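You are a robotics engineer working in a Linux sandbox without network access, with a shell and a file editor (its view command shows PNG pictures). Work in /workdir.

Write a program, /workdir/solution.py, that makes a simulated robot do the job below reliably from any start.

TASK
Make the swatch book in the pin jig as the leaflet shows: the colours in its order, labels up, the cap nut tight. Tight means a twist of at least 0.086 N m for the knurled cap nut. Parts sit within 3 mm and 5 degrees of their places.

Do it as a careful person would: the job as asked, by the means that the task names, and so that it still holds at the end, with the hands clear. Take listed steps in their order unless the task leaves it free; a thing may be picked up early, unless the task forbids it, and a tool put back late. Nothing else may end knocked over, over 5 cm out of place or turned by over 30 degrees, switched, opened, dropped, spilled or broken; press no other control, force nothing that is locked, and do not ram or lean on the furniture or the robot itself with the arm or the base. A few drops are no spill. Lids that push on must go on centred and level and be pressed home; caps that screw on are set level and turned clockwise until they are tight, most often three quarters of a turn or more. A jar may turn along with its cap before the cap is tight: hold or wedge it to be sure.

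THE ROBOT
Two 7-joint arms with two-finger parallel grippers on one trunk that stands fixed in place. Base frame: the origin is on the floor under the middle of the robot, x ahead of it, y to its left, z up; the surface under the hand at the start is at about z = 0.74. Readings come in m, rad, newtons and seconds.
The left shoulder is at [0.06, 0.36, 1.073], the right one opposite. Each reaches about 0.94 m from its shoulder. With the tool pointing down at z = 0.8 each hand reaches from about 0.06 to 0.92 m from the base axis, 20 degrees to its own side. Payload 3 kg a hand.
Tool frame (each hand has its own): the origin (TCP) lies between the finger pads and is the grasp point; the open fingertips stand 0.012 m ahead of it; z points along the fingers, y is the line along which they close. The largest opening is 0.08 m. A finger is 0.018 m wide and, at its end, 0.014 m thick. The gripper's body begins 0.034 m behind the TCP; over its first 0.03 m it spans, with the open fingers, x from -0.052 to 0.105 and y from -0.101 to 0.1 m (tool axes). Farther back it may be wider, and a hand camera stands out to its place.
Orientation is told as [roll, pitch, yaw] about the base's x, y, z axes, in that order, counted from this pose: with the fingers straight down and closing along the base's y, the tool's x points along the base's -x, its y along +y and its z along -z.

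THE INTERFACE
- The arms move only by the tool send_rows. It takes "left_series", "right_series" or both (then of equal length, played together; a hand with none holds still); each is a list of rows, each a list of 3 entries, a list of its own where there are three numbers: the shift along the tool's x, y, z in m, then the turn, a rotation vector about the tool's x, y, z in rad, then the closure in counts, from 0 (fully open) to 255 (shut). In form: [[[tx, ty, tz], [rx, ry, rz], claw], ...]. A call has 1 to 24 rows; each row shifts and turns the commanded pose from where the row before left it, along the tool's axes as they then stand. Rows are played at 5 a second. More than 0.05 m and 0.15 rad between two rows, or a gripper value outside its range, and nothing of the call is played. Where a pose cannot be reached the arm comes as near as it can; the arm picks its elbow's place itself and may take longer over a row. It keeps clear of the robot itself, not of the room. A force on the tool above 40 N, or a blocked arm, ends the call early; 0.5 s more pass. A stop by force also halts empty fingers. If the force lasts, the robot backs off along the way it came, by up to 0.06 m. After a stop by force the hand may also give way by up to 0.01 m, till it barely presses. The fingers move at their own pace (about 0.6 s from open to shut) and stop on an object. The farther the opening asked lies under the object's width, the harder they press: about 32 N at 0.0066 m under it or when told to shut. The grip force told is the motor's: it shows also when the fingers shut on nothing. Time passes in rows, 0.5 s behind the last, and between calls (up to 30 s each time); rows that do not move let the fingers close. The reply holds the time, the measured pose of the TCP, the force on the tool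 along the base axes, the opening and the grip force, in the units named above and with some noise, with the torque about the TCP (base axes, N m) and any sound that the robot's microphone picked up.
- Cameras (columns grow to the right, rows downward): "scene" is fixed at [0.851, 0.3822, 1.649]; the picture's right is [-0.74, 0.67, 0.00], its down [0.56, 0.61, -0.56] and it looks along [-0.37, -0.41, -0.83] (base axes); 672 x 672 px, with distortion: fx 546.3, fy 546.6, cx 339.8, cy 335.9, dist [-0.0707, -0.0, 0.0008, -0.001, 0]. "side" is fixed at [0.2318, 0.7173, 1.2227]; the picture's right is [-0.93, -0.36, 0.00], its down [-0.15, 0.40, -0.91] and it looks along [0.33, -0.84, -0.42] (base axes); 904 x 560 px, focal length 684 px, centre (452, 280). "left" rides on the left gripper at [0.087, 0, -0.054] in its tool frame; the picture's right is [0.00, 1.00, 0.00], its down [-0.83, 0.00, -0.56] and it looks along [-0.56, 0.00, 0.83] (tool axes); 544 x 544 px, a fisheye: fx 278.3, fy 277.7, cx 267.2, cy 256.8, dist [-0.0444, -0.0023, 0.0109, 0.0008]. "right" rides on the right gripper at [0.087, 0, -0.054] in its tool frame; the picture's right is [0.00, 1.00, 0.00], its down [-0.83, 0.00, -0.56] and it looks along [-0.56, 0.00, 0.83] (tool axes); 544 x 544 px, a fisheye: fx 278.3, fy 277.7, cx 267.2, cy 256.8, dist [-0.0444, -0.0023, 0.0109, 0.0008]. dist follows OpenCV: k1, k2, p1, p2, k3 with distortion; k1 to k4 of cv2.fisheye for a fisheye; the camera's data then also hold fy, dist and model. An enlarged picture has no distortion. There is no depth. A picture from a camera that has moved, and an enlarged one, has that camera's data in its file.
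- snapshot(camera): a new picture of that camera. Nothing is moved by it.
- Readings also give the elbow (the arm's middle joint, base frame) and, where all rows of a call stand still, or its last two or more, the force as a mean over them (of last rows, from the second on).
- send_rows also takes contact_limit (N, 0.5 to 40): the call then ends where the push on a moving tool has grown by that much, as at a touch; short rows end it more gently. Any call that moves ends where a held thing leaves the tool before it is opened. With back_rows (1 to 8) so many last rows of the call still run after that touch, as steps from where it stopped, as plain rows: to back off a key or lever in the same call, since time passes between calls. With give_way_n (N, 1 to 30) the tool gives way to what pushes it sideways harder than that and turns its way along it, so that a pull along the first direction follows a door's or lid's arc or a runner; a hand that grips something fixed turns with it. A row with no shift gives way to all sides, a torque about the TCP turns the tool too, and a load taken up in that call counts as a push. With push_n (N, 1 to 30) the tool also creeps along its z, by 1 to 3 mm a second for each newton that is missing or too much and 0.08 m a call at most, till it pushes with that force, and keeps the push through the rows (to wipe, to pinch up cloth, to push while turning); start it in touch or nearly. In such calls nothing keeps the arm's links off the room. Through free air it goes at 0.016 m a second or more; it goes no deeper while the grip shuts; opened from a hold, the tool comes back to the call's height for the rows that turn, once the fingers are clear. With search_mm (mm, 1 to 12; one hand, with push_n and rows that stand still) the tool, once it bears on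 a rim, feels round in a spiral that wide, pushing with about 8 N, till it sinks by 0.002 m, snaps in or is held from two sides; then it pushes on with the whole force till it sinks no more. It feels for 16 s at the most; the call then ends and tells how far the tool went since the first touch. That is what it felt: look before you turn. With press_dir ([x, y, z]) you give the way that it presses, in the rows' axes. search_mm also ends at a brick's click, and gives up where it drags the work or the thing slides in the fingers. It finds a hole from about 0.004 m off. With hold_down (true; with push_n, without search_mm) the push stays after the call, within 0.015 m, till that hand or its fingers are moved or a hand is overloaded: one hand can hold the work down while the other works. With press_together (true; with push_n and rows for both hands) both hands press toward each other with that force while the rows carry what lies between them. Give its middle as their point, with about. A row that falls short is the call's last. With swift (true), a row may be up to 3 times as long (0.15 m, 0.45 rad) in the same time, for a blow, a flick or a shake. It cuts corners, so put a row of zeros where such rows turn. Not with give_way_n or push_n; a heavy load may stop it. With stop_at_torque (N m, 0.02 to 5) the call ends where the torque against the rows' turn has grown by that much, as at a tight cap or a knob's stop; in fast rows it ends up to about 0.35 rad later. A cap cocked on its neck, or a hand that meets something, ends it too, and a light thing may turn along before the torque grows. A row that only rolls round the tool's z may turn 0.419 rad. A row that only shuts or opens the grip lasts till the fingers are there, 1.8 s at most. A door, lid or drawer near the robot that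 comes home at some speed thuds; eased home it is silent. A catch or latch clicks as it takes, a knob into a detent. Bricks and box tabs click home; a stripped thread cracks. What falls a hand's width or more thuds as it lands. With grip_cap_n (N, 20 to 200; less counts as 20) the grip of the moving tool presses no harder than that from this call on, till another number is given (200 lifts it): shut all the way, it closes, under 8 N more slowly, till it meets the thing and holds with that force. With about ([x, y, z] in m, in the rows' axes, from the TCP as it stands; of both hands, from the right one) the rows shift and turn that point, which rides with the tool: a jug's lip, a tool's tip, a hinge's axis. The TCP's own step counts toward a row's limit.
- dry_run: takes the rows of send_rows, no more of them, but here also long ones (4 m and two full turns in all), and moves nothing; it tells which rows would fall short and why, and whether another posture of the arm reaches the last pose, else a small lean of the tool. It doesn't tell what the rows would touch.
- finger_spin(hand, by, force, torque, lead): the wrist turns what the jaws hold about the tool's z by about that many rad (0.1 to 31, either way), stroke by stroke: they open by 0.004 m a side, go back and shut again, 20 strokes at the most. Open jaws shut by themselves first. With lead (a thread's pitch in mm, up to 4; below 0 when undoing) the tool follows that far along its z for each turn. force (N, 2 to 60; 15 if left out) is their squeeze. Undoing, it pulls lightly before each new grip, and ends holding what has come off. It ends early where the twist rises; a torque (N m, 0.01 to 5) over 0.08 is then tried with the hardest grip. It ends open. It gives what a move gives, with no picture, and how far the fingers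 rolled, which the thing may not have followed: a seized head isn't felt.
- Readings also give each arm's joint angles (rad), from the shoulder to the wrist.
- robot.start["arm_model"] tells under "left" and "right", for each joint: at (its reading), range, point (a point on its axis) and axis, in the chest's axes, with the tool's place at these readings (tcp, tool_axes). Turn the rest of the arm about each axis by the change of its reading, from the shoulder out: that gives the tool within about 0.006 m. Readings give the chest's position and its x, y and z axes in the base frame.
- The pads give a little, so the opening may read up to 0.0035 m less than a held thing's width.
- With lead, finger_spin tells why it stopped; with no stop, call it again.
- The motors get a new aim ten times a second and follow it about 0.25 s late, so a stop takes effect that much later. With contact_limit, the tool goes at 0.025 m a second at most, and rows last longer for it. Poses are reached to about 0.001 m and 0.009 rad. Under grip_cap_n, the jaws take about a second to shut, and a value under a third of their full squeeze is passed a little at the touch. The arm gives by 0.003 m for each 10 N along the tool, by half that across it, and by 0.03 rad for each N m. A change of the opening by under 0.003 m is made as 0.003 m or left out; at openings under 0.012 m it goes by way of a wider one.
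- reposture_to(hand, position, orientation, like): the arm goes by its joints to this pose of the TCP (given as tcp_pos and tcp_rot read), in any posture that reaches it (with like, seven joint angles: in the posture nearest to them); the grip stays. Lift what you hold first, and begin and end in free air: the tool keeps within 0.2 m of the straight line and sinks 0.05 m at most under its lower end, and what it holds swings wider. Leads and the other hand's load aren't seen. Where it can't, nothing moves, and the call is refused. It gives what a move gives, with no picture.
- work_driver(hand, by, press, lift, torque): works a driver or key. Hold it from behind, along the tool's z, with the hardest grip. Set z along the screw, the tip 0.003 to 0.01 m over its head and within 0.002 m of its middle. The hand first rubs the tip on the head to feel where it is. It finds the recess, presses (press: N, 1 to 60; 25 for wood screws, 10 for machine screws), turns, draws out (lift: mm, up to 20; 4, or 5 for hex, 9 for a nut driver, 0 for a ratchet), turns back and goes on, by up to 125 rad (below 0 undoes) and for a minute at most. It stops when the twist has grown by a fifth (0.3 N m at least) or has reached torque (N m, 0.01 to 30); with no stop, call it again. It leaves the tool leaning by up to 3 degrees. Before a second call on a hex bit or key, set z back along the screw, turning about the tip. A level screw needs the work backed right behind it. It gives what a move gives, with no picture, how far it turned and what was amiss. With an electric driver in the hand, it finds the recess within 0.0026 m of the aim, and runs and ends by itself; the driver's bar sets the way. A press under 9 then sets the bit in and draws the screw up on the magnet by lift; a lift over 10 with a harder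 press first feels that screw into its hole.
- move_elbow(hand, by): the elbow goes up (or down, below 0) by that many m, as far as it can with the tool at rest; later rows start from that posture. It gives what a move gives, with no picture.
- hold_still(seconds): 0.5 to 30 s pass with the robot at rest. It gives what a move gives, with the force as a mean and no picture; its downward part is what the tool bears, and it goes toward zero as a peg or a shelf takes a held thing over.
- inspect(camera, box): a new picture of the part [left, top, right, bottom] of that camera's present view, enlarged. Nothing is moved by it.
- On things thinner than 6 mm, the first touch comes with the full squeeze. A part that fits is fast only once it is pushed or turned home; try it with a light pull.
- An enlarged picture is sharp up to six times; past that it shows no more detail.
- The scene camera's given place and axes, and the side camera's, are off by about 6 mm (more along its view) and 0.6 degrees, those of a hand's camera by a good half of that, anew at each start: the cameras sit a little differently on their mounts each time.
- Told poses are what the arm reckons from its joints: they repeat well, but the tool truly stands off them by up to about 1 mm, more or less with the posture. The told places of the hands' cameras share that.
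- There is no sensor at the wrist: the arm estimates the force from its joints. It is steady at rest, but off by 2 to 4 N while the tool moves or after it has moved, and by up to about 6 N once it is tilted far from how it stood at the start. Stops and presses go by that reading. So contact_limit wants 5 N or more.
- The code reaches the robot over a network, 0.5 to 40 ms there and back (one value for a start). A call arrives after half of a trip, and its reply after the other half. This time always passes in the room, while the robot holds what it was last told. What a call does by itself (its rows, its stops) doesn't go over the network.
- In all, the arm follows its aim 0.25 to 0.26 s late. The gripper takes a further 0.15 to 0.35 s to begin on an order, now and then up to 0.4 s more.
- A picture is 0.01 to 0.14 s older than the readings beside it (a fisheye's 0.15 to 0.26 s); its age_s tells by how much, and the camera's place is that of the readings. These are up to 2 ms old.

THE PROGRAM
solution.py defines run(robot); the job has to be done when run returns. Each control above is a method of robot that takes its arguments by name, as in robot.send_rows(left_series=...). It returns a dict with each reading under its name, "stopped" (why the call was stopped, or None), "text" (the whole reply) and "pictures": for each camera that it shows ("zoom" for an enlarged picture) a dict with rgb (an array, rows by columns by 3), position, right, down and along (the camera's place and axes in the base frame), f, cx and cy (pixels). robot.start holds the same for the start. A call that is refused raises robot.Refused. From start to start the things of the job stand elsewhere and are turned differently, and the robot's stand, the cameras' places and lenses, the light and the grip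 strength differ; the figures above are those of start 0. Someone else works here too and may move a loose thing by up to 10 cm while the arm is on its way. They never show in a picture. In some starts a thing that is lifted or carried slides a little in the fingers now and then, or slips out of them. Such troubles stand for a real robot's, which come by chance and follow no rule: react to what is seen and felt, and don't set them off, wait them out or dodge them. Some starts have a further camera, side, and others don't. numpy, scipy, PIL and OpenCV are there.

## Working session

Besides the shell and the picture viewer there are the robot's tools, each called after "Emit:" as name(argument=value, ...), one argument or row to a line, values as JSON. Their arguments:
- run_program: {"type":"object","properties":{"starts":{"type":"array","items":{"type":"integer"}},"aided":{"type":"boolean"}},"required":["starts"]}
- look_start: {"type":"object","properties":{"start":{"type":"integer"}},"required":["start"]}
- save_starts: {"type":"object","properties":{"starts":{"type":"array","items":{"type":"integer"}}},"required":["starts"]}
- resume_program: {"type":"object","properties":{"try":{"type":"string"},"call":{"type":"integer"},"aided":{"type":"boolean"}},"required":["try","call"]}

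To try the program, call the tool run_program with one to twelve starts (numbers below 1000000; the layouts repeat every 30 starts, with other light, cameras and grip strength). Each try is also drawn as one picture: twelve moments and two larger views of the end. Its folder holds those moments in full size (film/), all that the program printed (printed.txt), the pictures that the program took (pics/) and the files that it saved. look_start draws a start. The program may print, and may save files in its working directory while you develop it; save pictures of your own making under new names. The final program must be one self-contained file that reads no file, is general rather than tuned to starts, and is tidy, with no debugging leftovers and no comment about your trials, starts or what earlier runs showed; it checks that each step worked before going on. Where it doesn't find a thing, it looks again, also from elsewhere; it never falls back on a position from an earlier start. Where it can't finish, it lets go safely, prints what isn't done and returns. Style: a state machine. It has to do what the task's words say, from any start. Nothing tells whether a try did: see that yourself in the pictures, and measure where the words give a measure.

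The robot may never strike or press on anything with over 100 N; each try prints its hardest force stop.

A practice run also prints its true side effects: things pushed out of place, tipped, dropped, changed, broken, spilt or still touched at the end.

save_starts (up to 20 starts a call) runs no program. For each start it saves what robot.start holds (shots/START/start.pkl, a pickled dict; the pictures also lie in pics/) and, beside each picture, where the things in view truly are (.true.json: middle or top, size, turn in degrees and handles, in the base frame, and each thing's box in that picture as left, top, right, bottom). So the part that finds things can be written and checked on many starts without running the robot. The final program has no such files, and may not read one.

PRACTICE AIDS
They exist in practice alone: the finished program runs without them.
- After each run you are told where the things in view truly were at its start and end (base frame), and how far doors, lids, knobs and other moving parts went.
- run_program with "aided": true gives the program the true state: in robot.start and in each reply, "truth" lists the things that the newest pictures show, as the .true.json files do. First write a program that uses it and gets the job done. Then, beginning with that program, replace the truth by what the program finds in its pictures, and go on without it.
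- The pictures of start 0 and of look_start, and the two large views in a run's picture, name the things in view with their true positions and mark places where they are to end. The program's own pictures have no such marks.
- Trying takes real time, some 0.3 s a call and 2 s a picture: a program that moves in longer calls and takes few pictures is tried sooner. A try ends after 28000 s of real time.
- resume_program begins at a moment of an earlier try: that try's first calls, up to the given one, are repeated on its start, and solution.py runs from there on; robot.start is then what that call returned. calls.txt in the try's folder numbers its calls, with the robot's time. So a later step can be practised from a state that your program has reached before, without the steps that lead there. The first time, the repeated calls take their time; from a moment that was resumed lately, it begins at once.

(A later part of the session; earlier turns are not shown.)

```bash
cd /workdir && cat src/a_head.py src/b_view.py src/c_find.py
```

```text
"""Binds a swatch book: back cover into the pin jig, boards onto its post, cap nut tight.

Lengths are in m, angles in rad, poses are 4 x 4 matrices in the base frame.  A board's frame
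lies in the middle of its upper face with x toward its hole (or post); the jig's frame lies in
the middle of its plate's upper face with x toward the post's end.
"""
import itertools
from contextlib import suppress
from dataclasses import dataclass
from functools import lru_cache, partial

import cv2
import numpy as np
from scipy.optimize import linear_sum_assignment, linprog
from scipy.spatial.transform import Rotation

HANDS = ("left", "right")
SIDE, OTHER = {"left": 1, "right": -1}, {"left": "right", "right": "left"}
BENCH_Z, BENCH_FRONT = 0.74, -0.22
RACK_HEIGHT, RAIL_X, RAIL_WIDTH, RAIL_PER_BOARD = 0.014, 0.04, 0.011, 0.07
BOARD_LENGTH, BOARD_WIDTH, BOARD_THICKNESS = 0.125, 0.052, 0.0024
RACK_TOP = BENCH_Z + RACK_HEIGHT + BOARD_THICKNESS
HOLE_X, POST_HEIGHT, POST_RADIUS = 0.0485, 0.037, 0.003
PLATE_LENGTH, PLATE_WIDTH, PLATE_THICKNESS = 0.163, 0.095, 0.008
BED_HEIGHT = 0.010
COVER_REST = (0.062, 0.092, -0.145, 0.0, 0.006)     # length, width, x, y and top in the jig's frame
PIN_X, PIN_Y, END_PIN_X, TALL_PIN_HEIGHT, SHORT_PIN_HEIGHT = 0.0465, 0.0307, 0.067, 0.049, 0.015
NUT_RADIUS, NUT_HEIGHT = 0.009, 0.011
NUT_PROFILE = ((0.00875, 0.0), (0.00875, 0.0093), (0.0075, 0.0099), (0.004, 0.0108))    # radii at heights
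LEAFLET_HEIGHT, LEAFLET_WIDTH, LEAFLET_SLOPE = 0.297, 0.42, np.radians(60)

THREAD_PITCH, SNUG_TORQUE, TIGHT_TORQUES = 0.001, 0.07, (0.15, 0.13, 0.11, 0.095)
FINGERTIP, GRIP_X, NUT_GRIP_HEIGHT, LOOK_HEIGHT = 0.012, 0.019, 0.0137, 0.07
LEANS = (0.0, -0.07, -0.14, -0.22)
NUT_LEANS = (0.0, -0.1, -0.2, -0.3, -0.38, 0.15, 0.3, 0.45)
LOOKOUTS = np.array([(-0.05, -0.27), (-0.05, 0.25), (-0.05, 0.0), (0.06, -0.22), (0.06, 0.18),
                     (-0.13, -0.15), (-0.13, 0.15)])
MOST_SETBACKS, MOST_LOOKS = 8, 8

# Colours as (log brightness against the bench, log red/green, log green/blue).
WOOD = np.array([0.0, 0.18, 0.27])
PLATE_BLUE = np.array([0.0, -0.16, -0.12])
PAPER = np.array([0.50, 0.01, 0.03])
BRASS = np.array([-0.25, 0.24, 0.85])
BLACK = np.array([-0.45, 0.0, -0.01])
SWATCHES = {
    "grey": np.array([0.22, -0.01, -0.01]),
    "brown": np.array([-0.36, 0.30, 0.25]),
    "pink": np.array([0.32, 0.43, -0.16]),
    "purple": np.array([0.0, 0.39, -0.62]),
    "blue": np.array([0.0, -0.33, -0.51]),
    "teal": np.array([0.04, -0.87, -0.01]),
    "green": np.array([-0.26, -0.64, 0.72]),
    "yellow": np.array([0.30, 0.13, 1.18]),
    "orange": np.array([0.17, 0.55, 0.65]),
    "red": np.array([-0.21, 1.0, 0.03]),
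    "white": np.array([0.73, 0.01, 0.05]),
}
BACK, TITLE, NUT = "back cover", "title cover", "cap nut"
COLOURS = {**SWATCHES, BACK: BLACK, TITLE: BLACK}


# ---------------------------------------------------------------- geometry

def pose_at(position=(0.0, 0.0, 0.0), yaw=0.0, pitch=0.0, roll=0.0):
    pose = np.eye(4)
    pose[:3, :3] = Rotation.from_euler("xyz", [roll, pitch, yaw]).as_matrix()
    pose[:3, 3] = position
    return pose


def nudge(step):
    """The pose made of a shift and a rotation vector."""
    pose = np.eye(4)
    pose[:3, :3] = cv2.Rodrigues(np.array(step[3:], float))[0]
    pose[:3, 3] = step[:3]
    return pose


def shifted(pose, shift):
    moved = pose.copy()
    moved[:3, 3] += shift
    return moved


def raised(pose, height):
    return shifted(pose, (0.0, 0.0, height))


def at_height(pose, z):
    return raised(pose, z - pose[2, 3])


def at_least(pose, z):
    return at_height(pose, max(pose[2, 3], z))


def inverse(pose):
    return np.linalg.inv(pose)


def transform(pose, points):
    return np.asarray(points, float) @ pose[:3, :3].T + pose[:3, 3]


def yaw_of(pose):
    return float(np.arctan2(pose[1, 0] - pose[0, 1], pose[0, 0] + pose[1, 1]))


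def tilt_of(pose):
    return float(np.arccos(np.clip(pose[2, 2], -1.0, 1.0)))


def levelled(pose):
    return pose_at(pose[:3, 3], yaw_of(pose))


def turn_between(first, second):
    return Rotation.from_matrix(first[:3, :3].T @ second[:3, :3]).as_rotvec()


def distance(first, second):
    return float(np.linalg.norm(first[:3, 3] - second[:3, 3]))


def grid(xs, ys, z=0.0):
    x, y = np.meshgrid(xs, ys, indexing="ij")
    return np.stack([x, y, np.full_like(x, z)], axis=-1)


def minimise(residuals, start, spreads, scale, rounds=4):
    """Robust Gauss-Newton fit; `spreads` tell how far each unknown is expected to stray from 0."""
    x = np.array(start, float)
    prior = np.diag(1.0 / np.square(spreads))
    for _ in range(rounds):
        misses = residuals(x)
        slopes = np.stack([(residuals(x + 1e-5 * e) - misses) / 1e-5 for e in np.eye(len(x))], 1)
        weighted = slopes.T / (1.0 + (misses / scale) ** 2) / scale ** 2
        x -= np.linalg.solve(weighted @ slopes + prior, weighted @ misses + prior @ x)
    return x


# ---------------------------------------------------------------- pictures

def log_colour(rgb):
    logs = np.log(rgb + 12.0)
    red, green, blue = logs[..., 0], logs[..., 1], logs[..., 2]
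    return np.stack([logs.mean(-1), red - green, green - blue], axis=-1)


def colour_gap(seen, colour, shade=0.45):
    """How unlike two colours are (1 is a usual spread); hue counts most, brightness least."""
    strength = np.hypot(colour[1], colour[2])
    along = colour[1:] / strength if strength > 1e-6 else np.array([1.0, 0.0])
    gap = seen - colour
    fading = (gap[..., 1] * along[0] + gap[..., 2] * along[1]) / (0.05 + 0.2 * strength)
    hue = (gap[..., 2] * along[0] - gap[..., 1] * along[1]) / (0.045 + 0.06 * strength ** 2)
    return np.sqrt(fading ** 2 + hue ** 2 + (gap[..., 0] / shade) ** 2)


def likeness(seen, colour, shade=0.45):
    """From 0 to 1: near this colour, and nearer to it than to the bench's wood."""
    gap = colour_gap(seen, colour, shade)
    lead = colour_gap(seen, WOOD, 1.0) - colour_gap(seen, colour, 1.0)
    return np.clip(0.5 + lead, 0.0, 1.0) / (1.0 + (gap / 1.7) ** 4)


def look_up(image, pixels):
    flat = np.asarray(pixels, np.float32).reshape(-1, 2)
    rows = np.resize(flat, (-(-len(flat) // 512), 512, 2))
    values = cv2.remap(image, rows, None, cv2.INTER_LINEAR, borderMode=cv2.BORDER_CONSTANT)
    return values.reshape(-1, *image.shape[2:])[:len(flat)].reshape(
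        *pixels.shape[:-1], *image.shape[2:])


def camera_pose(picture):
    pose = pose_at(picture["position"])
    axes = np.column_stack([picture["right"], picture["down"], picture["along"]])
    pose[:3, :3] = Rotation.from_matrix(axes).as_matrix()
    return pose


class View:
    """A picture from a hand's camera, with its colours balanced on the bench's wood."""

    def __init__(self, picture, hand_pose, opening, mount, balance=None):
        self.picture = picture
        self.hand_pose = hand_pose
        self.pose = hand_pose @ mount
        self.rgb = cv2.GaussianBlur(np.asarray(picture["rgb"], np.float32), (0, 0), 0.7)
        self.open = self._open_part(opening)
        self.colour = log_colour(self.rgb)
        self.balance = self._bench_balance() if balance is None else balance
        self.colour -= self.balance.astype(np.float32)

    def project(self, points, pose=None):
        pose = self.pose if pose is None else pose
        local = (np.asarray(points, float) - pose[:3, 3]) @ pose[:3, :3]
        radius = np.hypot(local[..., 0], local[..., 1]) + 1e-12
        angle = np.minimum(np.arctan2(radius, local[..., 2]), 1.5)
        lens = self.picture
        bent = angle * np.polyval([*lens["dist"][::-1], 1.0], angle ** 2) / radius
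        return np.stack([lens["f"] * local[..., 0] * bent + lens["cx"],
                         lens["fy"] * local[..., 1] * bent + lens["cy"]], axis=-1)

    def sample(self, points):
        """The colours at these points, and which of the points are in view."""
        pixels = self.project(points)
        return look_up(self.colour, pixels), look_up(self.open, pixels) > 0.99

    def median(self, points):
        colours, seen = self.sample(points)
        return np.median(colours[seen], axis=0) if seen.mean() > 0.3 else None

    def _open_part(self, opening):
        """The pixels that show neither the lens's rim nor the hand itself."""
        mask = np.zeros(self.rgb.shape[:2], np.uint8)
        lens = self.picture
        cv2.circle(mask, (round(lens["cx"]), round(lens["cy"])), round(1.02 * lens["f"]), 1, -1)
        rim = self.project(transform(self.hand_pose, grid([0.0], np.linspace(-0.2, 0.2, 41), 0.035)[0]))
        cv2.fillPoly(mask, [np.int32([*rim, (rim[-1, 0], 9999), (rim[0, 0], 9999)])], 0)
        for side in (-1, 1):
            finger = [(x, side * (opening / 2 + out), z) for x in (-0.01, 0.01)
                      for out, z in ((0, -0.013), (0.016, -0.013), (0, 0.012), (0.03, 0.04), (0.01, 0.04))]
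            hull = cv2.convexHull(np.int32(self.project(transform(self.hand_pose, finger))))
            cv2.fillConvexPoly(mask, hull, 0)
        mask = cv2.erode(mask, np.ones((9, 9)), borderType=cv2.BORDER_CONSTANT, borderValue=0)
        return mask.astype(np.float32)

    def _bench_balance(self):
        """The camera's colour cast; the hand's white body gives a first guess by which to tell the wood."""
        x, y = self.pose[:2, 3]
        colours, seen = self.sample(grid(x + np.arange(0.0, 0.35, 0.004),
                                         y + np.arange(-0.25, 0.25, 0.004), BENCH_Z))
        body, _ = self.sample(transform(self.hand_pose, grid([-0.023], np.linspace(-0.02, 0.02, 81), 0.049)[0]))
        colours, wood = colours[seen], WOOD + np.median(body, axis=0)
        for width in (0.2, 0.15, 0.1, 0.1):
            wood = np.median(colours[np.hypot(*(colours - wood)[:, 1:].T) < width], axis=0)
        return wood - WOOD


class CloseUp:
    """An enlarged part of a hand camera's picture, which has no distortion."""

    def __init__(self, picture, view):
        self.picture, self.pose = picture, view.pose
        rgb = cv2.GaussianBlur(np.asarray(picture["rgb"], np.float32), (0, 0), 1.0)
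        self.colour = log_colour(rgb) - view.balance.astype(np.float32)

    def project(self, points):
        local = (np.asarray(points, float) - self.pose[:3, 3]) @ self.pose[:3, :3]
        return self.picture["f"] * local[..., :2] / local[..., 2:] + (self.picture["cx"], self.picture["cy"])


class Outline:
    """Points and outward normals round the upper face of a flat thing, and points within it."""

    def __init__(self, length, width, thickness, corner, pitch, inset):
        self.length, self.width, self.thickness = length, width, thickness
        points, normals = [], []
        for normal in np.array([(1.0, 0, 0), (-1.0, 0, 0), (0, 1.0, 0), (0, -1.0, 0)]):
            out, span = (length, width) if normal[0] else (width, length)
            reach = span / 2 - corner
            for along in np.linspace(-reach, reach, round(2 * reach / pitch) + 1):
                points.append(normal * out / 2 + np.cross((0, 0, 1), normal) * along)
                normals.append(normal)
        self.points, self.normals = np.array(points), np.array(normals)
        self.within = self.points - inset * self.normals

    def silhouette(self, view, pose):
        """The outline's points as the camera sees them, their pixels and their normals there."""
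        camera = transform(inverse(pose), view.pose[:3, 3])
        side_seen = np.sum((camera - self.points) * self.normals, axis=1) > 0
        points = self.points - np.outer(side_seen, (0, 0, self.thickness))
        pixels = view.project(transform(pose, points))
        tangents = view.project(transform(pose, points + 1e-4 * np.cross((0, 0, 1), self.normals))) - pixels
        tangents /= np.linalg.norm(tangents, axis=1, keepdims=True) + 1e-12
        return points, pixels, np.stack([-tangents[:, 1], tangents[:, 0]], axis=1)


BOARD = Outline(BOARD_LENGTH, BOARD_WIDTH, BOARD_THICKNESS, 0.005, 0.0025, 0.003)
PLATE = Outline(PLATE_LENGTH, PLATE_WIDTH, PLATE_THICKNESS, 0.003, 0.003, 0.005)
LEAFLET = Outline(LEAFLET_HEIGHT, LEAFLET_WIDTH, 0.0, 0.01, 0.01, 0.006)


@dataclass
class Edges:
    """Where a picture shows the points of an outline."""
    view: View
    points: np.ndarray
    pixels: np.ndarray
    normals: np.ndarray
    sides: np.ndarray
    in_view: int

    def misses(self, pose, camera=None):
        placed = self.view.project(transform(pose, self.points), camera)
        return np.sum((placed - self.pixels) * self.normals, axis=1)


@dataclass
class Fit:
    """A fitted pose, the share of its outline that the picture bears out, and its colour."""
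    pose: np.ndarray
    support: float
    colour: np.ndarray


def trace_edges(view, outline, pose, colour, reach):
    """Searches across the outline, `reach` pixels each way, for where the colour ends."""
    points, pixels, normals = outline.silhouette(view, pose)
    steps = np.arange(-reach - 4.0, reach + 5.0)
    lines = pixels[:, None] + steps[None, :, None] * normals[:, None]
    tangents = np.stack([normals[:, 1], -normals[:, 0]], axis=1)[:, None]
    rgb = np.mean([look_up(view.rgb, lines + k * tangents) for k in (-2, -1, 0, 1, 2)], axis=0)
    seen = log_colour(rgb) - view.balance
    member = likeness(seen, colour)
    inner = (member[:, 1:-7] + member[:, 2:-6]) / 2
    outer = (member[:, 6:-2] + member[:, 7:-1]) / 2
    slope = np.linalg.norm(np.gradient(rgb, axis=1), axis=2)
    change = np.linalg.norm((seen[:, 5:-3] - seen[:, 3:-5]) * (0.6, 1.0, 1.0), axis=2)
    score = (inner - 0.85 * outer) * np.sqrt(change)
    best = np.argmax(score * (1.0 - 0.3 * (steps[4:-4] / reach) ** 2), axis=1)
    rows = np.arange(len(best))
    peak = best + 3 + np.argmax([slope[rows, best + 3 + k] for k in range(3)], axis=0)
    before, top, after = (slope[rows, peak + k] for k in (-1, 0, 1))
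    fraction = np.clip((after - before) / np.maximum(2 * (2 * top - before - after), 1e-6), -0.7, 0.7)
    found = pixels + (steps[peak] + fraction)[:, None] * normals
    in_view = look_up(view.open, pixels) > 0.99
    good = in_view & (score[rows, best] > 0.04) & (change[rows, best] > 0.05)
    # Where a side face shows, it is uncertain which of its two edges was found.
    side_face = np.linalg.norm(pixels - view.project(transform(pose, outline.points)), axis=1)
    normals = normals / (1.0 + side_face[:, None])
    return Edges(view, points[good], found[good], normals[good], outline.normals[good], int(in_view.sum()))


def fit_outline(view, outline, guess, colour, spreads, reaches=(12, 8, 4, 3), pivot=None):
    """Moves the guess until the outline lies on the picture's edges.

    A thing that turns about a known pivot need not show its ends as well as its sides.
    """
    frame = guess if pivot is None else pivot
    step, pose, offset = np.zeros(6), guess, inverse(frame) @ guess
    for reach in reaches:
        colours, seen = view.sample(transform(pose, outline.within))
        alike = seen & (colour_gap(colours, colour) < 2.5)
        if alike.sum() >= 10:
< truncated lines 348-360 >
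...es(view, outline, member, z, centre, extent, count, cell=0.002):
    """The level poses at which a rectangle best covers what `member` picks out of the colours."""
    size = 2 * round(extent / cell) + 1
    offsets = (np.arange(size) - size // 2) * cell
    places, yaws = grid(centre[0] + offsets, centre[1] + offsets, z), np.radians(np.arange(-90, 90, 4))
    colours, seen = view.sample(places)
    picked = np.where(seen, member(colours), 0.0).astype(np.float32)
    inner = np.array([round(side / cell) // 2 * 2 - 1 for side in (outline.width, outline.length)])
    outer, scores = inner + 10, np.zeros((len(yaws), size, size), np.float32)
    for index, yaw in enumerate(yaws):
        turn = cv2.getRotationMatrix2D((size // 2, size // 2), -np.degrees(yaw), 1.0)
        upright = cv2.warpAffine(picked, turn, (size, size))
        inside = cv2.blur(upright, tuple(inner.tolist()))
        whole = cv2.blur(upright, tuple(outer.tolist()))
        ring = (whole * outer.prod() - inside * inner.prod()) / (outer.prod() - inner.prod())
        scores[index] = cv2.warpAffine(inside - ring, turn, (size, size),
                                       flags=cv2.INTER_LINEAR | cv2.WARP_INVERSE_MAP)
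    poses = []
    while len(poses) < count and scores.max() > 0.2:
        index, i, j = np.unravel_index(np.argmax(scores), scores.shape)
        poses.append(pose_at(places[i, j], yaws[index]))
        near = np.linalg.norm(places - places[i, j], axis=2) < 0.7 * outline.width
        scores[near & (np.abs(np.sin(yaws - yaws[index])) < 0.3)[:, None, None]] = 0.0
    return poses


# ---------------------------------------------------------------- finding things

def find_jig(view):
    """The jig's plate in a wide view; its post's end is taken to be the one away from the robot."""
    guesses = match_rectangles(view, PLATE, lambda seen: likeness(seen, PLATE_BLUE),
                               BENCH_Z + PLATE_THICKNESS, view.hand_pose[:2, 3], 0.5, 3, 0.003)
    fits = [fit_outline(view, PLATE, guess, PLATE_BLUE, (0.02, 0.02, 0.003, 0.005, 0.005, 0.1), (8, 5, 3))
            for guess in guesses]
    return max((fit for fit in fits if fit.support > 0.6), key=lambda fit: fit.support, default=None)


def calibrate(views, jig):
    """The camera's true place in the hand and the jig's pose, from several views of its plate."""
    fits = [fit_outline(view, PLATE, jig, PLATE_BLUE, (0.02, 0.02, 0.01, 0.01, 0.01, 0.05), (30, 20, 10, 5, 3))
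            for view in views]
    if min(fit.support for fit in fits) < 0.55:
        return None
    traces = [trace_edges(view, PLATE, fit.pose, fit.colour, 3) for view, fit in zip(views, fits)]
    mount = inverse(views[0].hand_pose) @ views[0].pose

    def misses(x):
        return np.concatenate([edges.misses(jig @ nudge(x[6:]), edges.view.hand_pose @ mount @ nudge(x[:6]))
                               for edges in traces])

    spreads = (0.004, 0.004, 0.008, 0.006, 0.006, 0.006, 0.03, 0.03, 0.0001, 0.0001, 0.0001, 0.1)
    x = minimise(misses, minimise(misses, np.zeros(12), spreads, 5.0), spreads, 1.0)
    if np.median(np.abs(misses(x))) > 1.0:
        return None
    return mount @ nudge(x[:6]), jig @ nudge(x[6:])


def find_leaflet(view, jig):
    """The sheet that leans behind the jig; its x points up the page, its y to the page's left."""
    lean = pose_at(pitch=-LEAFLET_SLOPE) @ pose_at((LEAFLET_HEIGHT / 2, 0.0, 0.0))
    paper = (likeness(view.colour, PAPER) * view.open).astype(np.float32)
    inside = LEAFLET.within[::2]
    outside = (2 * LEAFLET.points - LEAFLET.within)[::2]
    feet = grid(jig[0, 3] + np.arange(0.1, 0.3, 0.006), jig[1, 3] + np.arange(-0.15, 0.15, 0.008), BENCH_Z)
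    feet = feet.reshape(-1, 1, 3)
    guesses = []
    for yaw in np.radians(np.arange(-18, 19, 3)):
        turned = pose_at(yaw=yaw) @ lean
        score = np.mean(look_up(paper, view.project(feet + transform(turned, inside)))
                        - look_up(paper, view.project(feet + transform(turned, outside))), axis=1)
        guesses.append((score.max(), shifted(turned, feet[score.argmax(), 0])))
    guess = max(guesses, key=lambda scored: scored[0])[1]
    fit = fit_outline(view, LEAFLET, guess, PAPER, (0.01, 0.02, 0.01, 0.05, 0.03, 0.03), (8, 5, 3))
    return fit if fit.support > 0.6 else None


def read_order(view, leaflet):
    """The swatches in the order of the leaflet's steps, which stand six to a row from the third on."""
    colours = []
    for step in range(2, 2 + len(SWATCHES)):
        row, column = divmod(step, 6)
        x, y = LEAFLET_HEIGHT * (0.272 - 0.29 * row), LEAFLET_WIDTH * (0.388 - 0.1595 * column)
        patch = grid(x + np.linspace(-0.002, 0.002, 3), y + np.linspace(-0.005, 0.005, 7))
        colours.append(view.median(transform(leaflet.pose, patch)))
    if any(colour is None for colour in colours):
        return None
    printed = np.array(colours) - leaflet.colour + SWATCHES["white"]
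    gaps = np.stack([colour_gap(printed, colour, 0.3) for colour in SWATCHES.values()], axis=1)
    steps, swatches = linear_sum_assignment(gaps)
    return [list(SWATCHES)[index] for index in swatches] if gaps[steps, swatches].max() < 4.0 else None


def circle(radius, centre=(0.0, 0.0, 0.0), count=16):
    angles = np.arange(count) * 2 * np.pi / count
    return centre + radius * np.stack([np.cos(angles), np.sin(angles), np.zeros(count)], axis=1)


def brassiness(seen):
    """From 0 to 1: brass is much yellower than the bench, in light as in shade."""
    yellow = np.clip((seen[..., 2] - WOOD[2] - 0.12) / 0.2, 0.0, 1.0)
    return yellow * (np.abs(seen[..., 1] - BRASS[1]) < 0.2)


def post_evidence(view, pose):
    """How much of a brass post stands where this pose of the back cover puts it."""
    axis = np.linspace((HOLE_X, 0.0, 0.008), (HOLE_X, 0.0, POST_HEIGHT), 12)
    colours, seen = view.sample(transform(pose, axis[:, None] + circle(0.002, count=6)))
    return float(np.mean(np.max(brassiness(colours) * seen, axis=1)))


def hole_evidence(view, pose, colour):
    """How clearly a spot unlike the board, ringed by the board's colour, lies at the hole's place."""
    centres = grid(HOLE_X + np.linspace(-0.002, 0.002, 5), np.linspace(-0.001, 0.001, 3)).reshape(-1, 1, 3)
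    spot, seen = view.sample(transform(pose, circle(0.001, centres)))
    ring, _ = view.sample(transform(pose, circle(0.0075, centres)))
    rim = np.median(ring, axis=1, keepdims=True)
    contrast = np.linalg.norm(spot - rim, axis=2).mean(axis=1)
    unrest = np.linalg.norm(ring - rim, axis=2).max(axis=1)
    return float(np.max((contrast - unrest) * likeness(rim[:, 0], colour) * seen.all(axis=1)))


def label_contrast(view, pose):
    """How much brighter the label's corner is than the board at both sides of it, or None."""
    across = np.linspace(-0.018, -0.008, 11)
    label, seen = view.sample(transform(pose, grid(np.linspace(-0.055, -0.044, 12), across)))
    beside = [view.median(transform(pose, grid([x], across))) for x in (-0.0595, -0.039)]
    if not seen.all() or any(colour is None for colour in beside):
        return None
    return np.percentile(label[..., 0], 70) - np.mean(beside, axis=0)[0]


def name_of(view, fit):
    """Which board this is; white in shade looks grey, but its label does not stand out."""
    around, seen = view.sample(transform(fit.pose, BOARD.points + 0.016 * BOARD.normals))
    wood = around[seen & (colour_gap(around, WOOD, 1.0) < 1.5), 0]
    colour = fit.colour - (np.percentile(wood, 75) if len(wood) > 10 else 0.0, 0.0, 0.0)
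    fit.rel = colour#DEV
    name = min([*SWATCHES, TITLE], key=lambda name: colour_gap(colour, COLOURS[name]))
    contrast = label_contrast(view, fit.pose)
    if name in ("grey", "white") and contrast is not None:
        return "grey" if contrast > 0.27 else "white"
    return name


def fit_board(view, guess, colour):
    """The name and fit of a loose board, with x toward its hole or post; None if neither shows."""
    fit = fit_outline(view, BOARD, guess, colour, (0.01, 0.01, 0.008, 0.08, 0.08, 0.1), (10, 6, 4, 3))
    if fit.support < 0.4 or transform(fit.pose, BOARD.points)[:, 2].min() < BENCH_Z - 0.01:
        return None, fit
    poses = (fit.pose, fit.pose @ pose_at(yaw=np.pi))
    face, seen = view.sample(transform(fit.pose, grid(np.linspace(-0.03, 0.03, 13), np.linspace(-0.015, 0.015, 7))))
    plain_black = colour_gap(fit.colour, BLACK) < 2.5 and np.mean(seen & (colour_gap(face, fit.colour) > 2.5)) < 0.2
    posts = [post_evidence(view, pose) * plain_black for pose in poses]
    holes = [hole_evidence(view, pose, fit.colour) for pose in poses]
    fit.evidence = np.round(posts + holes, 2)#DEV
    if max(posts) > 0.4 and max(holes) < 0.25:
        fit.pose = poses[int(np.argmax(posts))]
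        return BACK, fit
    fit.pose = poses[int(np.argmax(holes))]
    return (name_of(view, fit) if max(holes) > 0.08 else None), fit


def board_guesses(view, colour, centre, extent, fallen):
    """Poses at which a board of this colour may lie: level on a rack, or anyhow if it has fallen."""
    heights = (RACK_HEIGHT, 0.0, 0.033, 0.052) if fallen else (RACK_HEIGHT,)
    level = [guess for height in heights
             for guess in match_rectangles(view, BOARD, lambda seen: likeness(seen, colour),
                                           BENCH_Z + height + BOARD_THICKNESS, centre, extent, 4 if fallen else 12)]
    changes = [pose_at((along, 0.0, 0.0)) for along in (0.0, -0.014, 0.014)]
    if fallen:
        changes += [pose_at(pitch=0.35), pose_at(pitch=-0.35), *(pose_at(roll=roll) for roll in (0.5, -0.5, 1.1, -1.1))]
    return [guess @ change for change in changes for guess in level]


def find_boards(view, names, centre, extent, earlier, fallen=False):
    """The best fit for each of the named parts that shows round this place; earlier fits serve as guesses too."""
    found = {}
    for wanted in names:
        guesses = [earlier[wanted].pose] if wanted in earlier else []
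        for guess in guesses + board_guesses(view, COLOURS[wanted], centre, extent, fallen):
            name, fit = fit_board(view, guess, COLOURS[wanted])
            if name in names and (name not in found or fit.support > found[name].support):
                found[name] = fit
            if wanted in found and found[wanted].support > 0.9:
                break
    return found


def shows_label(view, pose):
    """Whether a close-up shows lettering in the label's corner of this board."""
    corner = grid(np.arange(-0.055, -0.044, 0.0002), np.arange(-0.018, -0.004, 0.0002))
    brightness = look_up(view.colour, view.project(transform(pose, corner)))[..., 0]
    view.label = np.std(brightness - cv2.blur(brightness, (11, 11)))#DEV
    return np.std(brightness - cv2.blur(brightness, (11, 11))) > 0.08


def fit_held_board(view, expected, colour):
    """The board between the fingers, which may have slid or tipped; None if it does not show."""
    best = None
    for slide, tip in itertools.product((0.0, -0.008, 0.008), (0.0, -0.15, 0.15, -0.3, 0.3)):
        pivot = view.hand_pose @ pose_at((slide, 0.0, 0.0), pitch=tip)
        fit = fit_outline(view, BOARD, pivot @ expected, colour, (0.002, 0.002, 0.004, 0.03, 0.1, 0.05),
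                          (24, 14, 8, 4, 3), pivot)
        if best is None or fit.support > best.support + 0.03:
            best = fit
        if best.support > 0.85:
            break
    return best if best.support > 0.55 else None


NUT_RIMS = np.vstack([circle(radius, (0.0, 0.0, z), 48) for radius, z in NUT_PROFILE])


def fit_nut(view, guess, spreads):
    """Moves the guess until the nut's silhouette covers the brass in a close-up."""
    rays, step = circle(1.0, count=48)[:, :2], np.zeros(6)
    middle = pose_at((0.0, 0.0, NUT_HEIGHT / 2))
    per_pixel = distance(guess, view.pose) / view.picture["f"]

    def placed(step):
        return guess @ middle @ nudge(step) @ inverse(middle)

    def misses(step):
        extents = np.max(view.project(transform(placed(step), NUT_RIMS)) @ rays.T, axis=0)
        return np.max(edge @ rays.T - extents, axis=1) * per_pixel

    for scale in (0.002, 0.0007, 0.0003):
        lines = (view.project((placed(step) @ middle)[:3, 3])
                 + rays[:, None] * np.arange(0.0, 1.6 * NUT_RADIUS / per_pixel)[:, None])
        brass = np.clip((look_up(view.colour, lines)[..., 2] - WOOD[2] - 0.17) / 0.08, -1.0, 1.0)
        edge = lines[np.arange(len(rays)), np.argmax(np.cumsum(brass, axis=1), axis=1)]
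        step = minimise(misses, step, spreads, scale)
    return Fit(placed(step), float(np.mean(np.abs(misses(step)) < 0.0005)), BRASS)


def shows_bore(view, pose):
    """Whether a close-up shows a dark hole where this pose of the nut puts its dome."""
    rings = transform(pose, [circle(radius, (0.0, 0.0, NUT_HEIGHT - 0.001)) for radius in (0.0015, 0.006)])
    bore, face = look_up(view.colour, view.project(rings))[..., 0]
    view.bore = np.percentile(face, 20) - np.median(bore)#DEV
    return np.percentile(face, 20) - np.median(bore) > 0.3


def find_nuts(view, centre, extent, z):
    """Places round the centre where a lone brass spot of the nut's size shows, the clearest first."""
    offsets = np.arange(-extent, extent, 0.001)
    points = grid(centre[0] + offsets, centre[1] + offsets, z)
    colours, seen = view.sample(points)
    brass = (brassiness(colours) * seen).astype(np.float32)
    radius = 0.001 * np.hypot(*np.mgrid[-20:21, -20:21])
    disc, ring = radius <= NUT_RADIUS, (radius > NUT_RADIUS + 0.005) & (radius <= 0.02)
    score = cv2.filter2D(brass, -1, disc / disc.sum() - 3.0 * ring / ring.sum())
    places = []
    while len(places) < 6 and score.max() > 0.35:
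        peak = points[np.unravel_index(np.argmax(score), score.shape)]
        near = np.linalg.norm(points - peak, axis=2) < NUT_RADIUS + 0.006
        spot = near & (brass > 0.4)
        # Printed yellow is greener than brass.
        if colours[spot, 1].mean() > BRASS[1] / 2:
            places.append(points[spot].mean(axis=0))
        score[near] = 0.0
    return places


def bench_limits(view, jig, side, boards):
    """How far beside the jig (side 1: left, -1: right) other things stand, and the bench ends."""
    outward = np.arange(0.1, 0.6, 0.002)
    along = jig[0, 3] + np.arange(-0.19, 0.09, 0.002)
    colours, seen = view.sample(grid(along, jig[1, 3] + side * outward, BENCH_Z))
    gap = colour_gap(colours, WOOD, 1.0)
    end = max(outward[np.mean(seen & (gap < 1.5), axis=0) > 0.2], default=outward[-1])
    taken = max((np.max(side * (transform(fit.pose, BOARD.points)[:, 1] - jig[1, 3])) for fit in boards),
                default=0.0)
    foreign = np.uint8(seen & (gap > 2.5) & (colours[..., 0] > -0.5) & (brassiness(colours) < 0.3))
    foreign = cv2.morphologyEx(foreign, cv2.MORPH_OPEN, np.ones((4, 4))).any(axis=0)
    standing = min(outward[foreign & (outward > taken + 0.04) & (outward < end - 0.04)], default=np.inf)
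    # A thing that stands up shows a little farther out than it is.
    return standing - 0.02, end
```

```bash
cd /workdir && cat src/d_arms.py src/e_room.py
```

```text
# ---------------------------------------------------------------- arms

class Setback(Exception):
    """A step did not work out, but may be tried again."""


class Arms:
    """Moves the hands.  A hand's pose is the identity with the fingers down, closing along y."""

    TO_TOOL = np.array([-1.0, 1.0, -1.0])
    FULL_OPENING, WRIST_HEIGHT = 0.08, 0.207

    def __init__(self, robot):
        self.robot = robot
        self.reading = robot.start
        self.model = robot.start["arm_model"]
        self.chest = np.array(robot.start["chest position"])
        self.aim = {hand: self.pose(hand) for hand in HANDS}
        self.jaws = {hand: self.FULL_OPENING for hand in HANDS}
        self.mount = {hand: inverse(self.pose(hand)) @ camera_pose(robot.start["pictures"][hand])
                      for hand in HANDS}
        self.balance = {hand: None for hand in HANDS}

    def pose(self, hand):
        return pose_at(self.reading[hand + "_tcp_pos"], *self.reading[hand + "_tcp_rot"][::-1])

    def opening(self, hand):
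        return self.reading[hand + "_gripper_width"]

    def holds(self, hand, width):
        return (max(width - 0.0035, 0.0008) < self.opening(hand) < width + 0.002
                and self.reading[hand + "_grip_force"] > 3.0)

    def view(self, hand):
        picture = self.robot.snapshot(camera=hand)["pictures"][hand]
        return View(picture, self.pose(hand), self.opening(hand), self.mount[hand], self.balance[hand])

    def close_up(self, hand, view, point):
        """Enlarges the part of the hand's present view that lies round this point."""
        middle = np.clip(view.project(point), 50, np.array(view.open.shape[::-1]) - 50)
        box = [round(value) for value in (*(middle - 50), *(middle + 50))]
        return CloseUp(self.robot.inspect(camera=hand, box=box)["pictures"]["zoom"], view)

    def shoulder(self, hand):
        return self.chest + self.model[hand]["point"][0]

    def reach_to_spare(self, hand, pose):
        """How much farther from the shoulder the wrist could go than this pose needs."""
        arm = transform(pose, (0.0, 0.0, self.WRIST_HEIGHT)) - self.shoulder(hand)
        along = arm @ pose[:3, 2]
        return 0.712 - np.hypot(along, np.sqrt(arm @ arm - along ** 2) - 0.088)

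    def leaning_to_reach(self, hand, pose):
        poses = [pose @ pose_at(pitch=lean) for lean in LEANS]
        return next((pose for pose in poses if self.reach_to_spare(hand, pose) > 0.012), poses[-1])

    def wrist_turn(self, hand, pose):
        """About how far this pose turns the last joint from the middle of its range."""
        return (yaw_of(pose) - self._middle_yaw(hand, pose) + np.pi) % (2 * np.pi) - np.pi

    def _middle_yaw(self, hand, pose):
        arm = pose[:3, 3] - self.shoulder(hand)
        model = self.model[hand]
        return np.arctan2(arm[1], arm[0]) + np.sign(model["axis"][-1][2]) * np.mean(model["range"][-1])

    def _between(self, hand, start, end, stride):
        """Poses from start to end, turning the way round that the wrist allows."""
        yaws = [self._middle_yaw(hand, pose) + self.wrist_turn(hand, pose) for pose in (start, end)]
        leans = [pose_at(yaw=-yaw) @ pose for yaw, pose in zip(yaws, (start, end))]
        lean = turn_between(*leans)
        turn = abs(yaws[1] - yaws[0]) + np.linalg.norm(lean)
        count = int(np.ceil(max(distance(start, end) / stride, turn / 0.14) - 1e-6))
        for share in np.linspace(0.0, 1.0, count + 1)[1:]:
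            pose = (pose_at(yaw=yaws[0] + share * (yaws[1] - yaws[0])) @ leans[0]
                    @ nudge([0, 0, 0, *(share * lean)]))
            pose[:3, 3] = start[:3, 3] + share * (end[:3, 3] - start[:3, 3])
            yield pose

    def _row(self, hand, start, end):
        shift = transform(inverse(start), end[:3, 3])
        closure = round(255 * (1.0 - self.jaws[hand] / self.FULL_OPENING))
        return [(shift * self.TO_TOOL).tolist(), (turn_between(start, end) * self.TO_TOOL).tolist(), closure]

    def move(self, hand, *goals, stride=0.035, rest=2, **options):
        """Goes through the goals and rests there; tells whether the hand arrived."""
        poses = [self.aim[hand]]
        for goal in goals:
            poses += self._between(hand, poses[-1], goal, stride)
        poses += [poses[-1]] * rest
        for first in range(0, len(poses) - 1, 24):
            part = poses[first:first + 25]
            rows = [self._row(hand, start, end) for start, end in zip(part, part[1:])]
            self.reading = self.robot.send_rows(**{hand + "_series": rows}, **options)
            if not self._follow(hand, part[-1]):
                return False
        return True

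    def _follow(self, hand, goal):
        """Keeps track of the commanded pose, which the rows count from."""
        pose = self.pose(hand)
        turn = turn_between(goal, pose)
        arrived = (not self.reading["stopped"] and distance(goal, pose) < 0.004
                   and np.linalg.norm(turn) < 0.04)
        drift = np.r_[transform(inverse(goal), pose[:3, 3]), turn]
        self.aim[hand] = goal @ nudge(0.25 * drift) if arrived else pose
        if self.reading["stopped"]:
            self.aim[OTHER[hand]] = self.pose(OTHER[hand])
        return arrived

    def go(self, hand, *goals, **options):
        if self.move(hand, *goals, **options):
            return
        if "left the tool" in (self.reading["stopped"] or ""):
            raise Setback("it slipped out of the fingers")
        nearly = not self.reading["stopped"] and distance(self.pose(hand), goals[-1]) < 0.015
        if not (nearly and self.move(hand, goals[-1])):
            raise Setback(f"the {hand} hand did not get to where it was sent")

    def settle(self, hand, goal, tolerance=0.00035):
        """Works the hand toward the goal, for the joints stop a little short or beyond."""
        for _ in range(6):
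            pose = self.pose(hand)
            miss = goal[:3, 3] - pose[:3, 3]
            if np.linalg.norm(miss[:2]) < tolerance:
                return
            self.move(hand, shifted(self.aim[hand], 0.6 * miss), rest=1)

    def raise_elbow(self, hand):
        """Brings the elbow back over the arm if it has swung out, where it could meet the room."""
        forward = transform(self.pose(hand), (0.0, 0.0, self.WRIST_HEIGHT)) - self.shoulder(hand)
        sideways = np.cross(forward, (0.0, 0.0, 1.0)) / np.linalg.norm(forward[:2])
        if abs((self.reading[hand + "_elbow"] - self.shoulder(hand)) @ sideways) > 0.05:
            with suppress(self.robot.Refused):
                self.reading = self.robot.move_elbow(hand=hand, by=0.3)
                self.aim[hand] = self.pose(hand)

    def is_wound_up(self, hand):
        """Whether the upper arm or the forearm has turned far round its own length."""
        return np.abs(self.reading[hand + "_joint angles"])[[2, 4]].max() > 1.4

    def unwind(self, hand):
        self.reading = self.robot.reposture_to(
            hand=hand, position=self.reading[hand + "_tcp_pos"], orientation=self.reading[hand + "_tcp_rot"],
            like=self.robot.start[hand + "_joint angles"])
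        self.aim[hand] = self.pose(hand)

    def pressing_down(self, hand, force):
        """The options that make a move press straight down."""
        return {"push_n": force, "press_dir": (-self.aim[hand][2, :3] * self.TO_TOOL).tolist()}

    def set_jaws(self, hand, opening, **options):
        self.jaws[hand] = opening
        self.move(hand, rest=3, **options)

    def spin(self, hand, by, torque, pitch):
        """Turns what is between the fingers clockwise; tells whether the twist rose to the torque."""
        self.reading = self.robot.finger_spin(hand=hand, by=by, force=15, torque=torque, lead=1000 * pitch)
        self.aim[hand], self.jaws[hand] = self.pose(hand), self.opening(hand)
        why = self.reading["stopped"] or ""
        if "nothing" in why:
            raise Setback("the fingers lost it")
        return "twist" in why


# ---------------------------------------------------------------- the room

class Boxes:
    """Boxes, each given as a pose and its two ends along each of that pose's axes."""

    def __init__(self, boxes):
        self.axes = np.hstack([pose[:3, :3] for pose, *_ in boxes])
        origins = np.array([pose[:3, 3] @ pose[:3, :3] for pose, *_ in boxes])
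        self.low, self.high = np.sort([box[1:] for box in boxes]).transpose(2, 0, 1) + origins
        self.corners = np.array([transform(pose, list(itertools.product(*ends))) for pose, *ends in boxes])

    def _beyond(self, clouds):
        """For each cloud of points, box and axis: how far the whole cloud lies beyond a face."""
        local = (clouds.reshape(-1, 3) @ self.axes).reshape(*clouds.shape[:2], -1, 3)
        return np.maximum(self.low - local.max(axis=1), local.min(axis=1) - self.high)

    def gap(self, others, pose):
        """The least gap to the other boxes, which are given in the frame of this pose."""
        there = self._beyond(transform(pose, others.corners)).max(axis=2)
        back = others._beyond(transform(inverse(pose), self.corners)).max(axis=2)
        return float(np.maximum(there, back.T).min())

    def nearest(self, points):
        return float(self._beyond(points[:, None]).max(axis=2).min())

    def height(self, points):
        """The highest top of a level box at each of these places."""
        inside = self._beyond(points[:, None])[..., :2].max(axis=2) < 0.0
        return np.where(inside, self.corners[..., 2].max(axis=1), BENCH_Z).max(axis=1)


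@lru_cache(maxsize=None)
def hand_boxes(closed, opening):
    """The hand's body, camera, flange and wrist, and the room that its fingers close through."""
    spans = [((-0.023, 0.023), (-0.101, 0.101), (0.034, 0.1)),
             ((-0.035, 0.052), (-0.101, 0.101), (0.054, 0.1)),
             ((-0.11, 0.0), (-0.035, 0.035), (0.048, 0.1)),
             ((-0.045, 0.045), (-0.09, 0.09), (0.1, 0.17)),
             ((-0.065, 0.065), (-0.065, 0.065), (0.1, 0.3))]
    spans += [((-0.009, 0.009), (side * closed / 2, side * (opening / 2 + thickness)), heights)
              for side in (-1, 1) for thickness, heights in ((0.014, (-FINGERTIP, 0.005)), (0.028, (0.005, 0.034)))]
    return Boxes([(np.eye(4), *span) for span in spans])


def block(pose, length, width, x=0.0, y=0.0, top=0.0):
    """A box that reaches from this top down into the bench."""
    return pose, (x - length / 2, x + length / 2), (y - width / 2, y + width / 2), (-0.2, top)


def jig_boxes(jig, layers):
    """The jig's pins, and as much of the book as there is."""
    boxes = [block(jig, BOARD_LENGTH, BOARD_WIDTH, top=BED_HEIGHT + layers * BOARD_THICKNESS)]
    for side in (-1, 1):
        boxes += [block(jig, 0.008, 0.008, -PIN_X, side * PIN_Y, TALL_PIN_HEIGHT),
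                  block(jig, 0.008, 0.008, PIN_X, side * PIN_Y, SHORT_PIN_HEIGHT),
                  block(jig, 0.008, 0.008, side * END_PIN_X, 0.0, SHORT_PIN_HEIGHT)]
    if layers:
        boxes.append(block(jig, 0.006, 0.006, HOLE_X, 0.0, BED_HEIGHT + BOARD_THICKNESS + POST_HEIGHT))
    return boxes


class Room:
    """What is round a part: tall things, things that must not be touched, and ledges that fingertips may rest on."""

    UNDERSIDE = grid(np.linspace(-0.061, 0.061, 26), np.linspace(-0.025, 0.025, 11), -BOARD_THICKNESS).reshape(-1, 3)

    def __init__(self, tall, things, ledges):
        ledges = [block(pose_at((0.0, 0.0, BENCH_Z)), 4.0, 4.0), *ledges]
        self.tall, self.ground = Boxes(tall), Boxes([*things, *ledges])
        self.obstacles = Boxes([*tall, *things, *((raised(pose, -0.006), *ends) for pose, *ends in ledges)])

    def clearance(self, pose, closed, opening):
        """The least gap round a hand; only its fingers may go lower than the racks."""
        hand = hand_boxes(closed, opening)
        return min(transform(pose, hand.corners[:5])[..., 2].min() - RACK_TOP, self.obstacles.gap(hand, pose))

    def resting(self, pose):
        """How a board comes to lie that is let down from this pose."""
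        level, points = at_height(levelled(pose), 0.0), transform(pose, self.UNDERSIDE)
        heights = self.ground.height(points)
        heights[heights > points[:, 2] + 0.005] = BENCH_Z
        places = np.c_[transform(inverse(level), points)[:, :2], np.ones(len(points))]
        along, across, z = linprog(places.mean(axis=0), -places, -heights, bounds=(None, None)).x
        return level @ pose_at((0.0, 0.0, z + BOARD_THICKNESS), 0.0, -np.arctan(along), np.arctan(across))

    def stops(self, pose):
        """Whether a board in this pose has run into something."""
        points = transform(pose, self.UNDERSIDE * (0.96, 0.9, 1.0))
        step_up = np.max(self.ground.height(points) - points[:, 2])
        return step_up > 0.002 + 0.005 * tilt_of(pose) or self.tall.nearest(points) < 0.01


# ---------------------------------------------------------------- planning

@dataclass
class Plan:
    """A hand's pose in the part's frame, its opening, and how awkward that is.

    A grip tells the width that the fingers close on, a shove the way that they then go.
    """
    hand: str
    pose: np.ndarray
    opening: float
    cost: float
    width: float = 0.0
    way: np.ndarray = None
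    on_top: bool = False


class Planner:
    """Finds ways to take hold of one part."""

    def __init__(self, arms, jig, room, part, seat):
        self.arms, self.jig, self.room, self.part, self.seat = arms, jig, room, part, seat

    def can_reach(self, hand, pose, margin=0.0):
        across = SIDE[hand] * (self.jig[1, 3] - pose[1, 3])
        return (across < 0.1 and 0.005 + margin < self.arms.reach_to_spare(hand, pose) < 0.522
                and abs(self.arms.wrist_turn(hand, pose)) < 2.85)

    def holding(self, hand, held, place):
        """The hand's pose that has the part at this place; the round nut may face any way."""
        if self.part != NUT:
            return place @ inverse(held)
        poses = [place @ pose_at(yaw=yaw_of(held) + turn) @ inverse(held) for turn in (0.0, np.pi / 2)]
        return next((pose for pose in poses if self.can_reach(hand, pose)), poses[0])

    def tightness(self, hand, pose, closed, opening):
        """The cost of going out and down to this pose, infinite where the room or the reach does not do."""
        above, room = raised(pose, LOOK_HEIGHT), 0.005
        if not (self.can_reach(hand, pose) and self.can_reach(hand, above)):
            return np.inf
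        for stop in (pose, above, (above + inward(above, self.jig)) / 2):
            room = min(room, self.room.clearance(stop, closed, opening))
            if room < (-0.003 if self.part in (BACK, NUT) else 0.0015):
                return np.inf
        stretched = max(0.0, 0.014 - self.arms.reach_to_spare(hand, pose))
        folded = max(0.0, self.arms.reach_to_spare(hand, above) - 0.485)
        return 500.0 * (0.005 - room) + 100.0 * (stretched + folded)

    def fits_jig(self, hand, held, margin=0.0):
        """Whether the part can be put in as it is held, with the fingers clear of the pins."""
        pose = self.holding(hand, held, self.seat)
        along = transform(inverse(self.jig) @ pose, (0.0, 0.0, -FINGERTIP / 2))[0]
        between_pins = abs(along) < 0.026 and tilt_of(pose) < 0.4 and abs(pose[2, 1]) < 0.08
        return self.can_reach(hand, pose, margin) and (between_pins or self.part in (BACK, NUT))

    def grip(self, pose, may_regrip):
        """The least awkward grip on the part where it lies, or None."""
        side, best = np.clip((pose[1, 3] - self.jig[1, 3] - 0.03) / 0.1, -1.0, 1.0), None
        plans = [Plan(hand, grip, opening_for(width), cost + 0.3 * (1.0 - side * SIDE[hand]), width)
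                 for hand in HANDS for grip, width, cost in grips_on(self.part, round(pose[2, 1], 2))]
        for plan in sorted(plans, key=lambda plan: plan.cost):
            bound = best.cost if best else np.inf
            if plan.cost >= bound:
                break
            plan.cost += self.tightness(plan.hand, pose @ plan.pose, plan.width, plan.opening)
            if plan.cost < bound and not self.fits_jig(plan.hand, inverse(plan.pose), margin=0.003):
                plan.cost += 1.0 if may_regrip else np.inf
            if plan.cost < bound:
                best = plan
        return best

    def shove(self, pose, may_regrip):
        """The shortest shove that brings a board to where it is easy to grip, or None."""
        best = None
        for step in sorted(circle(0.008, count=8) @ levelled(pose)[:3, :3].T,
                           key=lambda step: step[1] * (pose[1, 3] - self.jig[1, 3]) - 0.08 * step[0]):
            place, costs = self.room.resting(pose), [6.0, 6.0]
            for count in range(1, 17):
                place = shifted(place, step)
                off_bench = step[0] < -0.004 and place[0, 3] < self.jig[0, 3] + BENCH_FRONT + BOARD_LENGTH / 2
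                if off_bench or self.room.stops(place) or best and 0.25 * count > best.cost:
                    break
                place = self.room.resting(place)
                grip = self.grip(place, may_regrip)
                costs.append(min(grip.cost, 5.0) if grip else 6.0)
                for plan in self.stances(pose, place) if grip else ():
                    plan.cost += 0.25 * count + 0.4 * np.mean(costs[-3:])
                    best = min(best or plan, plan, key=lambda plan: plan.cost)
            if best and best.cost < 3.5:
                break
        return best

    def stances(self, start, end):
        """The ways to shove a board from one pose to another: with the fingertips on it, or behind an edge."""
        way = (end - start)[:3, 3] * (1, 1, 0)
        back = -np.round(way @ levelled(start)[:3, :3] / np.linalg.norm(way))
        # On the bench a board clings as much as to the fingertips, and follows them only in part.
        clinging = 3.0 * (transform(start, BOARD.points)[:, 2].min() < BENCH_Z + 0.006)
        spots = []
        for aside in (0.0, -0.008, 0.008, -0.015, 0.015):
            spots.append((transform(start, (0.0, aside, 0.003)), True, clinging + 20.0 * abs(aside)))
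            if np.abs(back).sum() == 1:
                edge = back * (BOARD_LENGTH / 2, BOARD_WIDTH / 2, 0.0) + aside * back[[1, 0, 2]] - (0.0, 0.0, 0.003)
                spots.append((transform(start, edge) + levelled(start)[:3, :3] @ (back * (0.026, 0.013, 0.0)),
                              False, 100.0 * abs(aside)))
        for (spot, on_top, cost), hand, turn, lean in itertools.product(spots, HANDS, (-np.pi / 2, np.pi / 2),
                                                                        (0.0, -0.2, 0.3, 0.5)):
            opening = 0.05 if on_top and max(tilt_of(start), tilt_of(end)) < 0.03 else 0.016
            pose = pose_at(spot, yaw_of(start) + turn, lean) @ pose_at((0.0, 0.0, FINGERTIP + 0.01 * abs(lean)))
            cost += 8.0 * abs(lean) + 0.1 * abs(self.arms.wrist_turn(hand, pose))
            shift = (end - start)[:3, 3] if on_top else way
            cost += max(self.tightness(hand, shifted(pose, share * shift), opening, opening) for share in (0, 0.5, 1))
            if cost < np.inf:
                yield Plan(hand, inverse(start) @ pose, opening, cost, way=way, on_top=on_top)


def inward(pose, jig):
    """The nearest pose over the free middle of the bench."""
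    reach = pose[:2, 3] - jig[:2, 3]
    return shifted(pose, (*(np.clip(reach, (-0.3, -0.25), (0.05, 0.25)) - reach), 0.0))


def opening_for(width):
    return max(width + 0.014, 0.02)


@lru_cache(maxsize=None)
def grips_on(part, side_slope):
    """Hand poses, the widths that they close on, and their costs.

    The nut is taken by its rim, the back cover by its post, and a board across its long edges or,
    if it stands on one of them, by its faces.
    """
    if part == NUT:
        return [(pose_at((0.0, 0.0, 0.005 + 0.008 * abs(lean)), turn, lean) @ pose_at((0.0, 0.0, 0.0085)),
                 2 * NUT_RADIUS, 0.1 * abs(turn) + 3.0 * abs(lean))
                for turn in np.radians(np.arange(-180, 180, 15)) for lean in NUT_LEANS]
    if part == BACK:
        return [(pose_at((HOLE_X, 0.0, 0.03), turn, lean) @ pose_at((-0.002, 0.0, 0.0)),
                 2 * POST_RADIUS, 0.5 * abs(turn) + 3.0 * abs(lean))
                for turn in np.radians(np.arange(-90, 91, 15)) for lean in (*LEANS, 0.15, 0.3)]
    up, xs = np.sign(side_slope), np.clip(np.arange(-6, 7) * GRIP_X / 2, -0.053, 0.053)
    if abs(side_slope) > 0.65:
        return [(pose_at((x, up * (BOARD_WIDTH / 2 - 0.003), -BOARD_THICKNESS / 2), roll=up * (roll - np.pi / 2))
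                 @ pose_at((0.0, 0.0, z), pitch=lean), BOARD_THICKNESS, 15.0 * abs(x) + 100.0 * z + 3.0 * (roll - lean))
                for x in xs for z in (0.0, 0.007) for lean in LEANS for roll in (0.0, 0.25, 0.5)]
    return [(pose_at(roll=-up * roll) @ pose_at((x, 0.0, z - roll * BOARD_WIDTH / 2), pitch=lean), BOARD_WIDTH,
             15.0 * abs(GRIP_X - x) + 100.0 * (z - 0.005) + 3.0 * abs(lean) + 2.0 * roll)
            for x in xs for z in (0.005, 0.007) for lean in (*LEANS, 0.1, 0.2)
            for roll in np.unique(np.minimum((0.0, 0.1, 0.2, 0.3), abs(side_slope)))]
```

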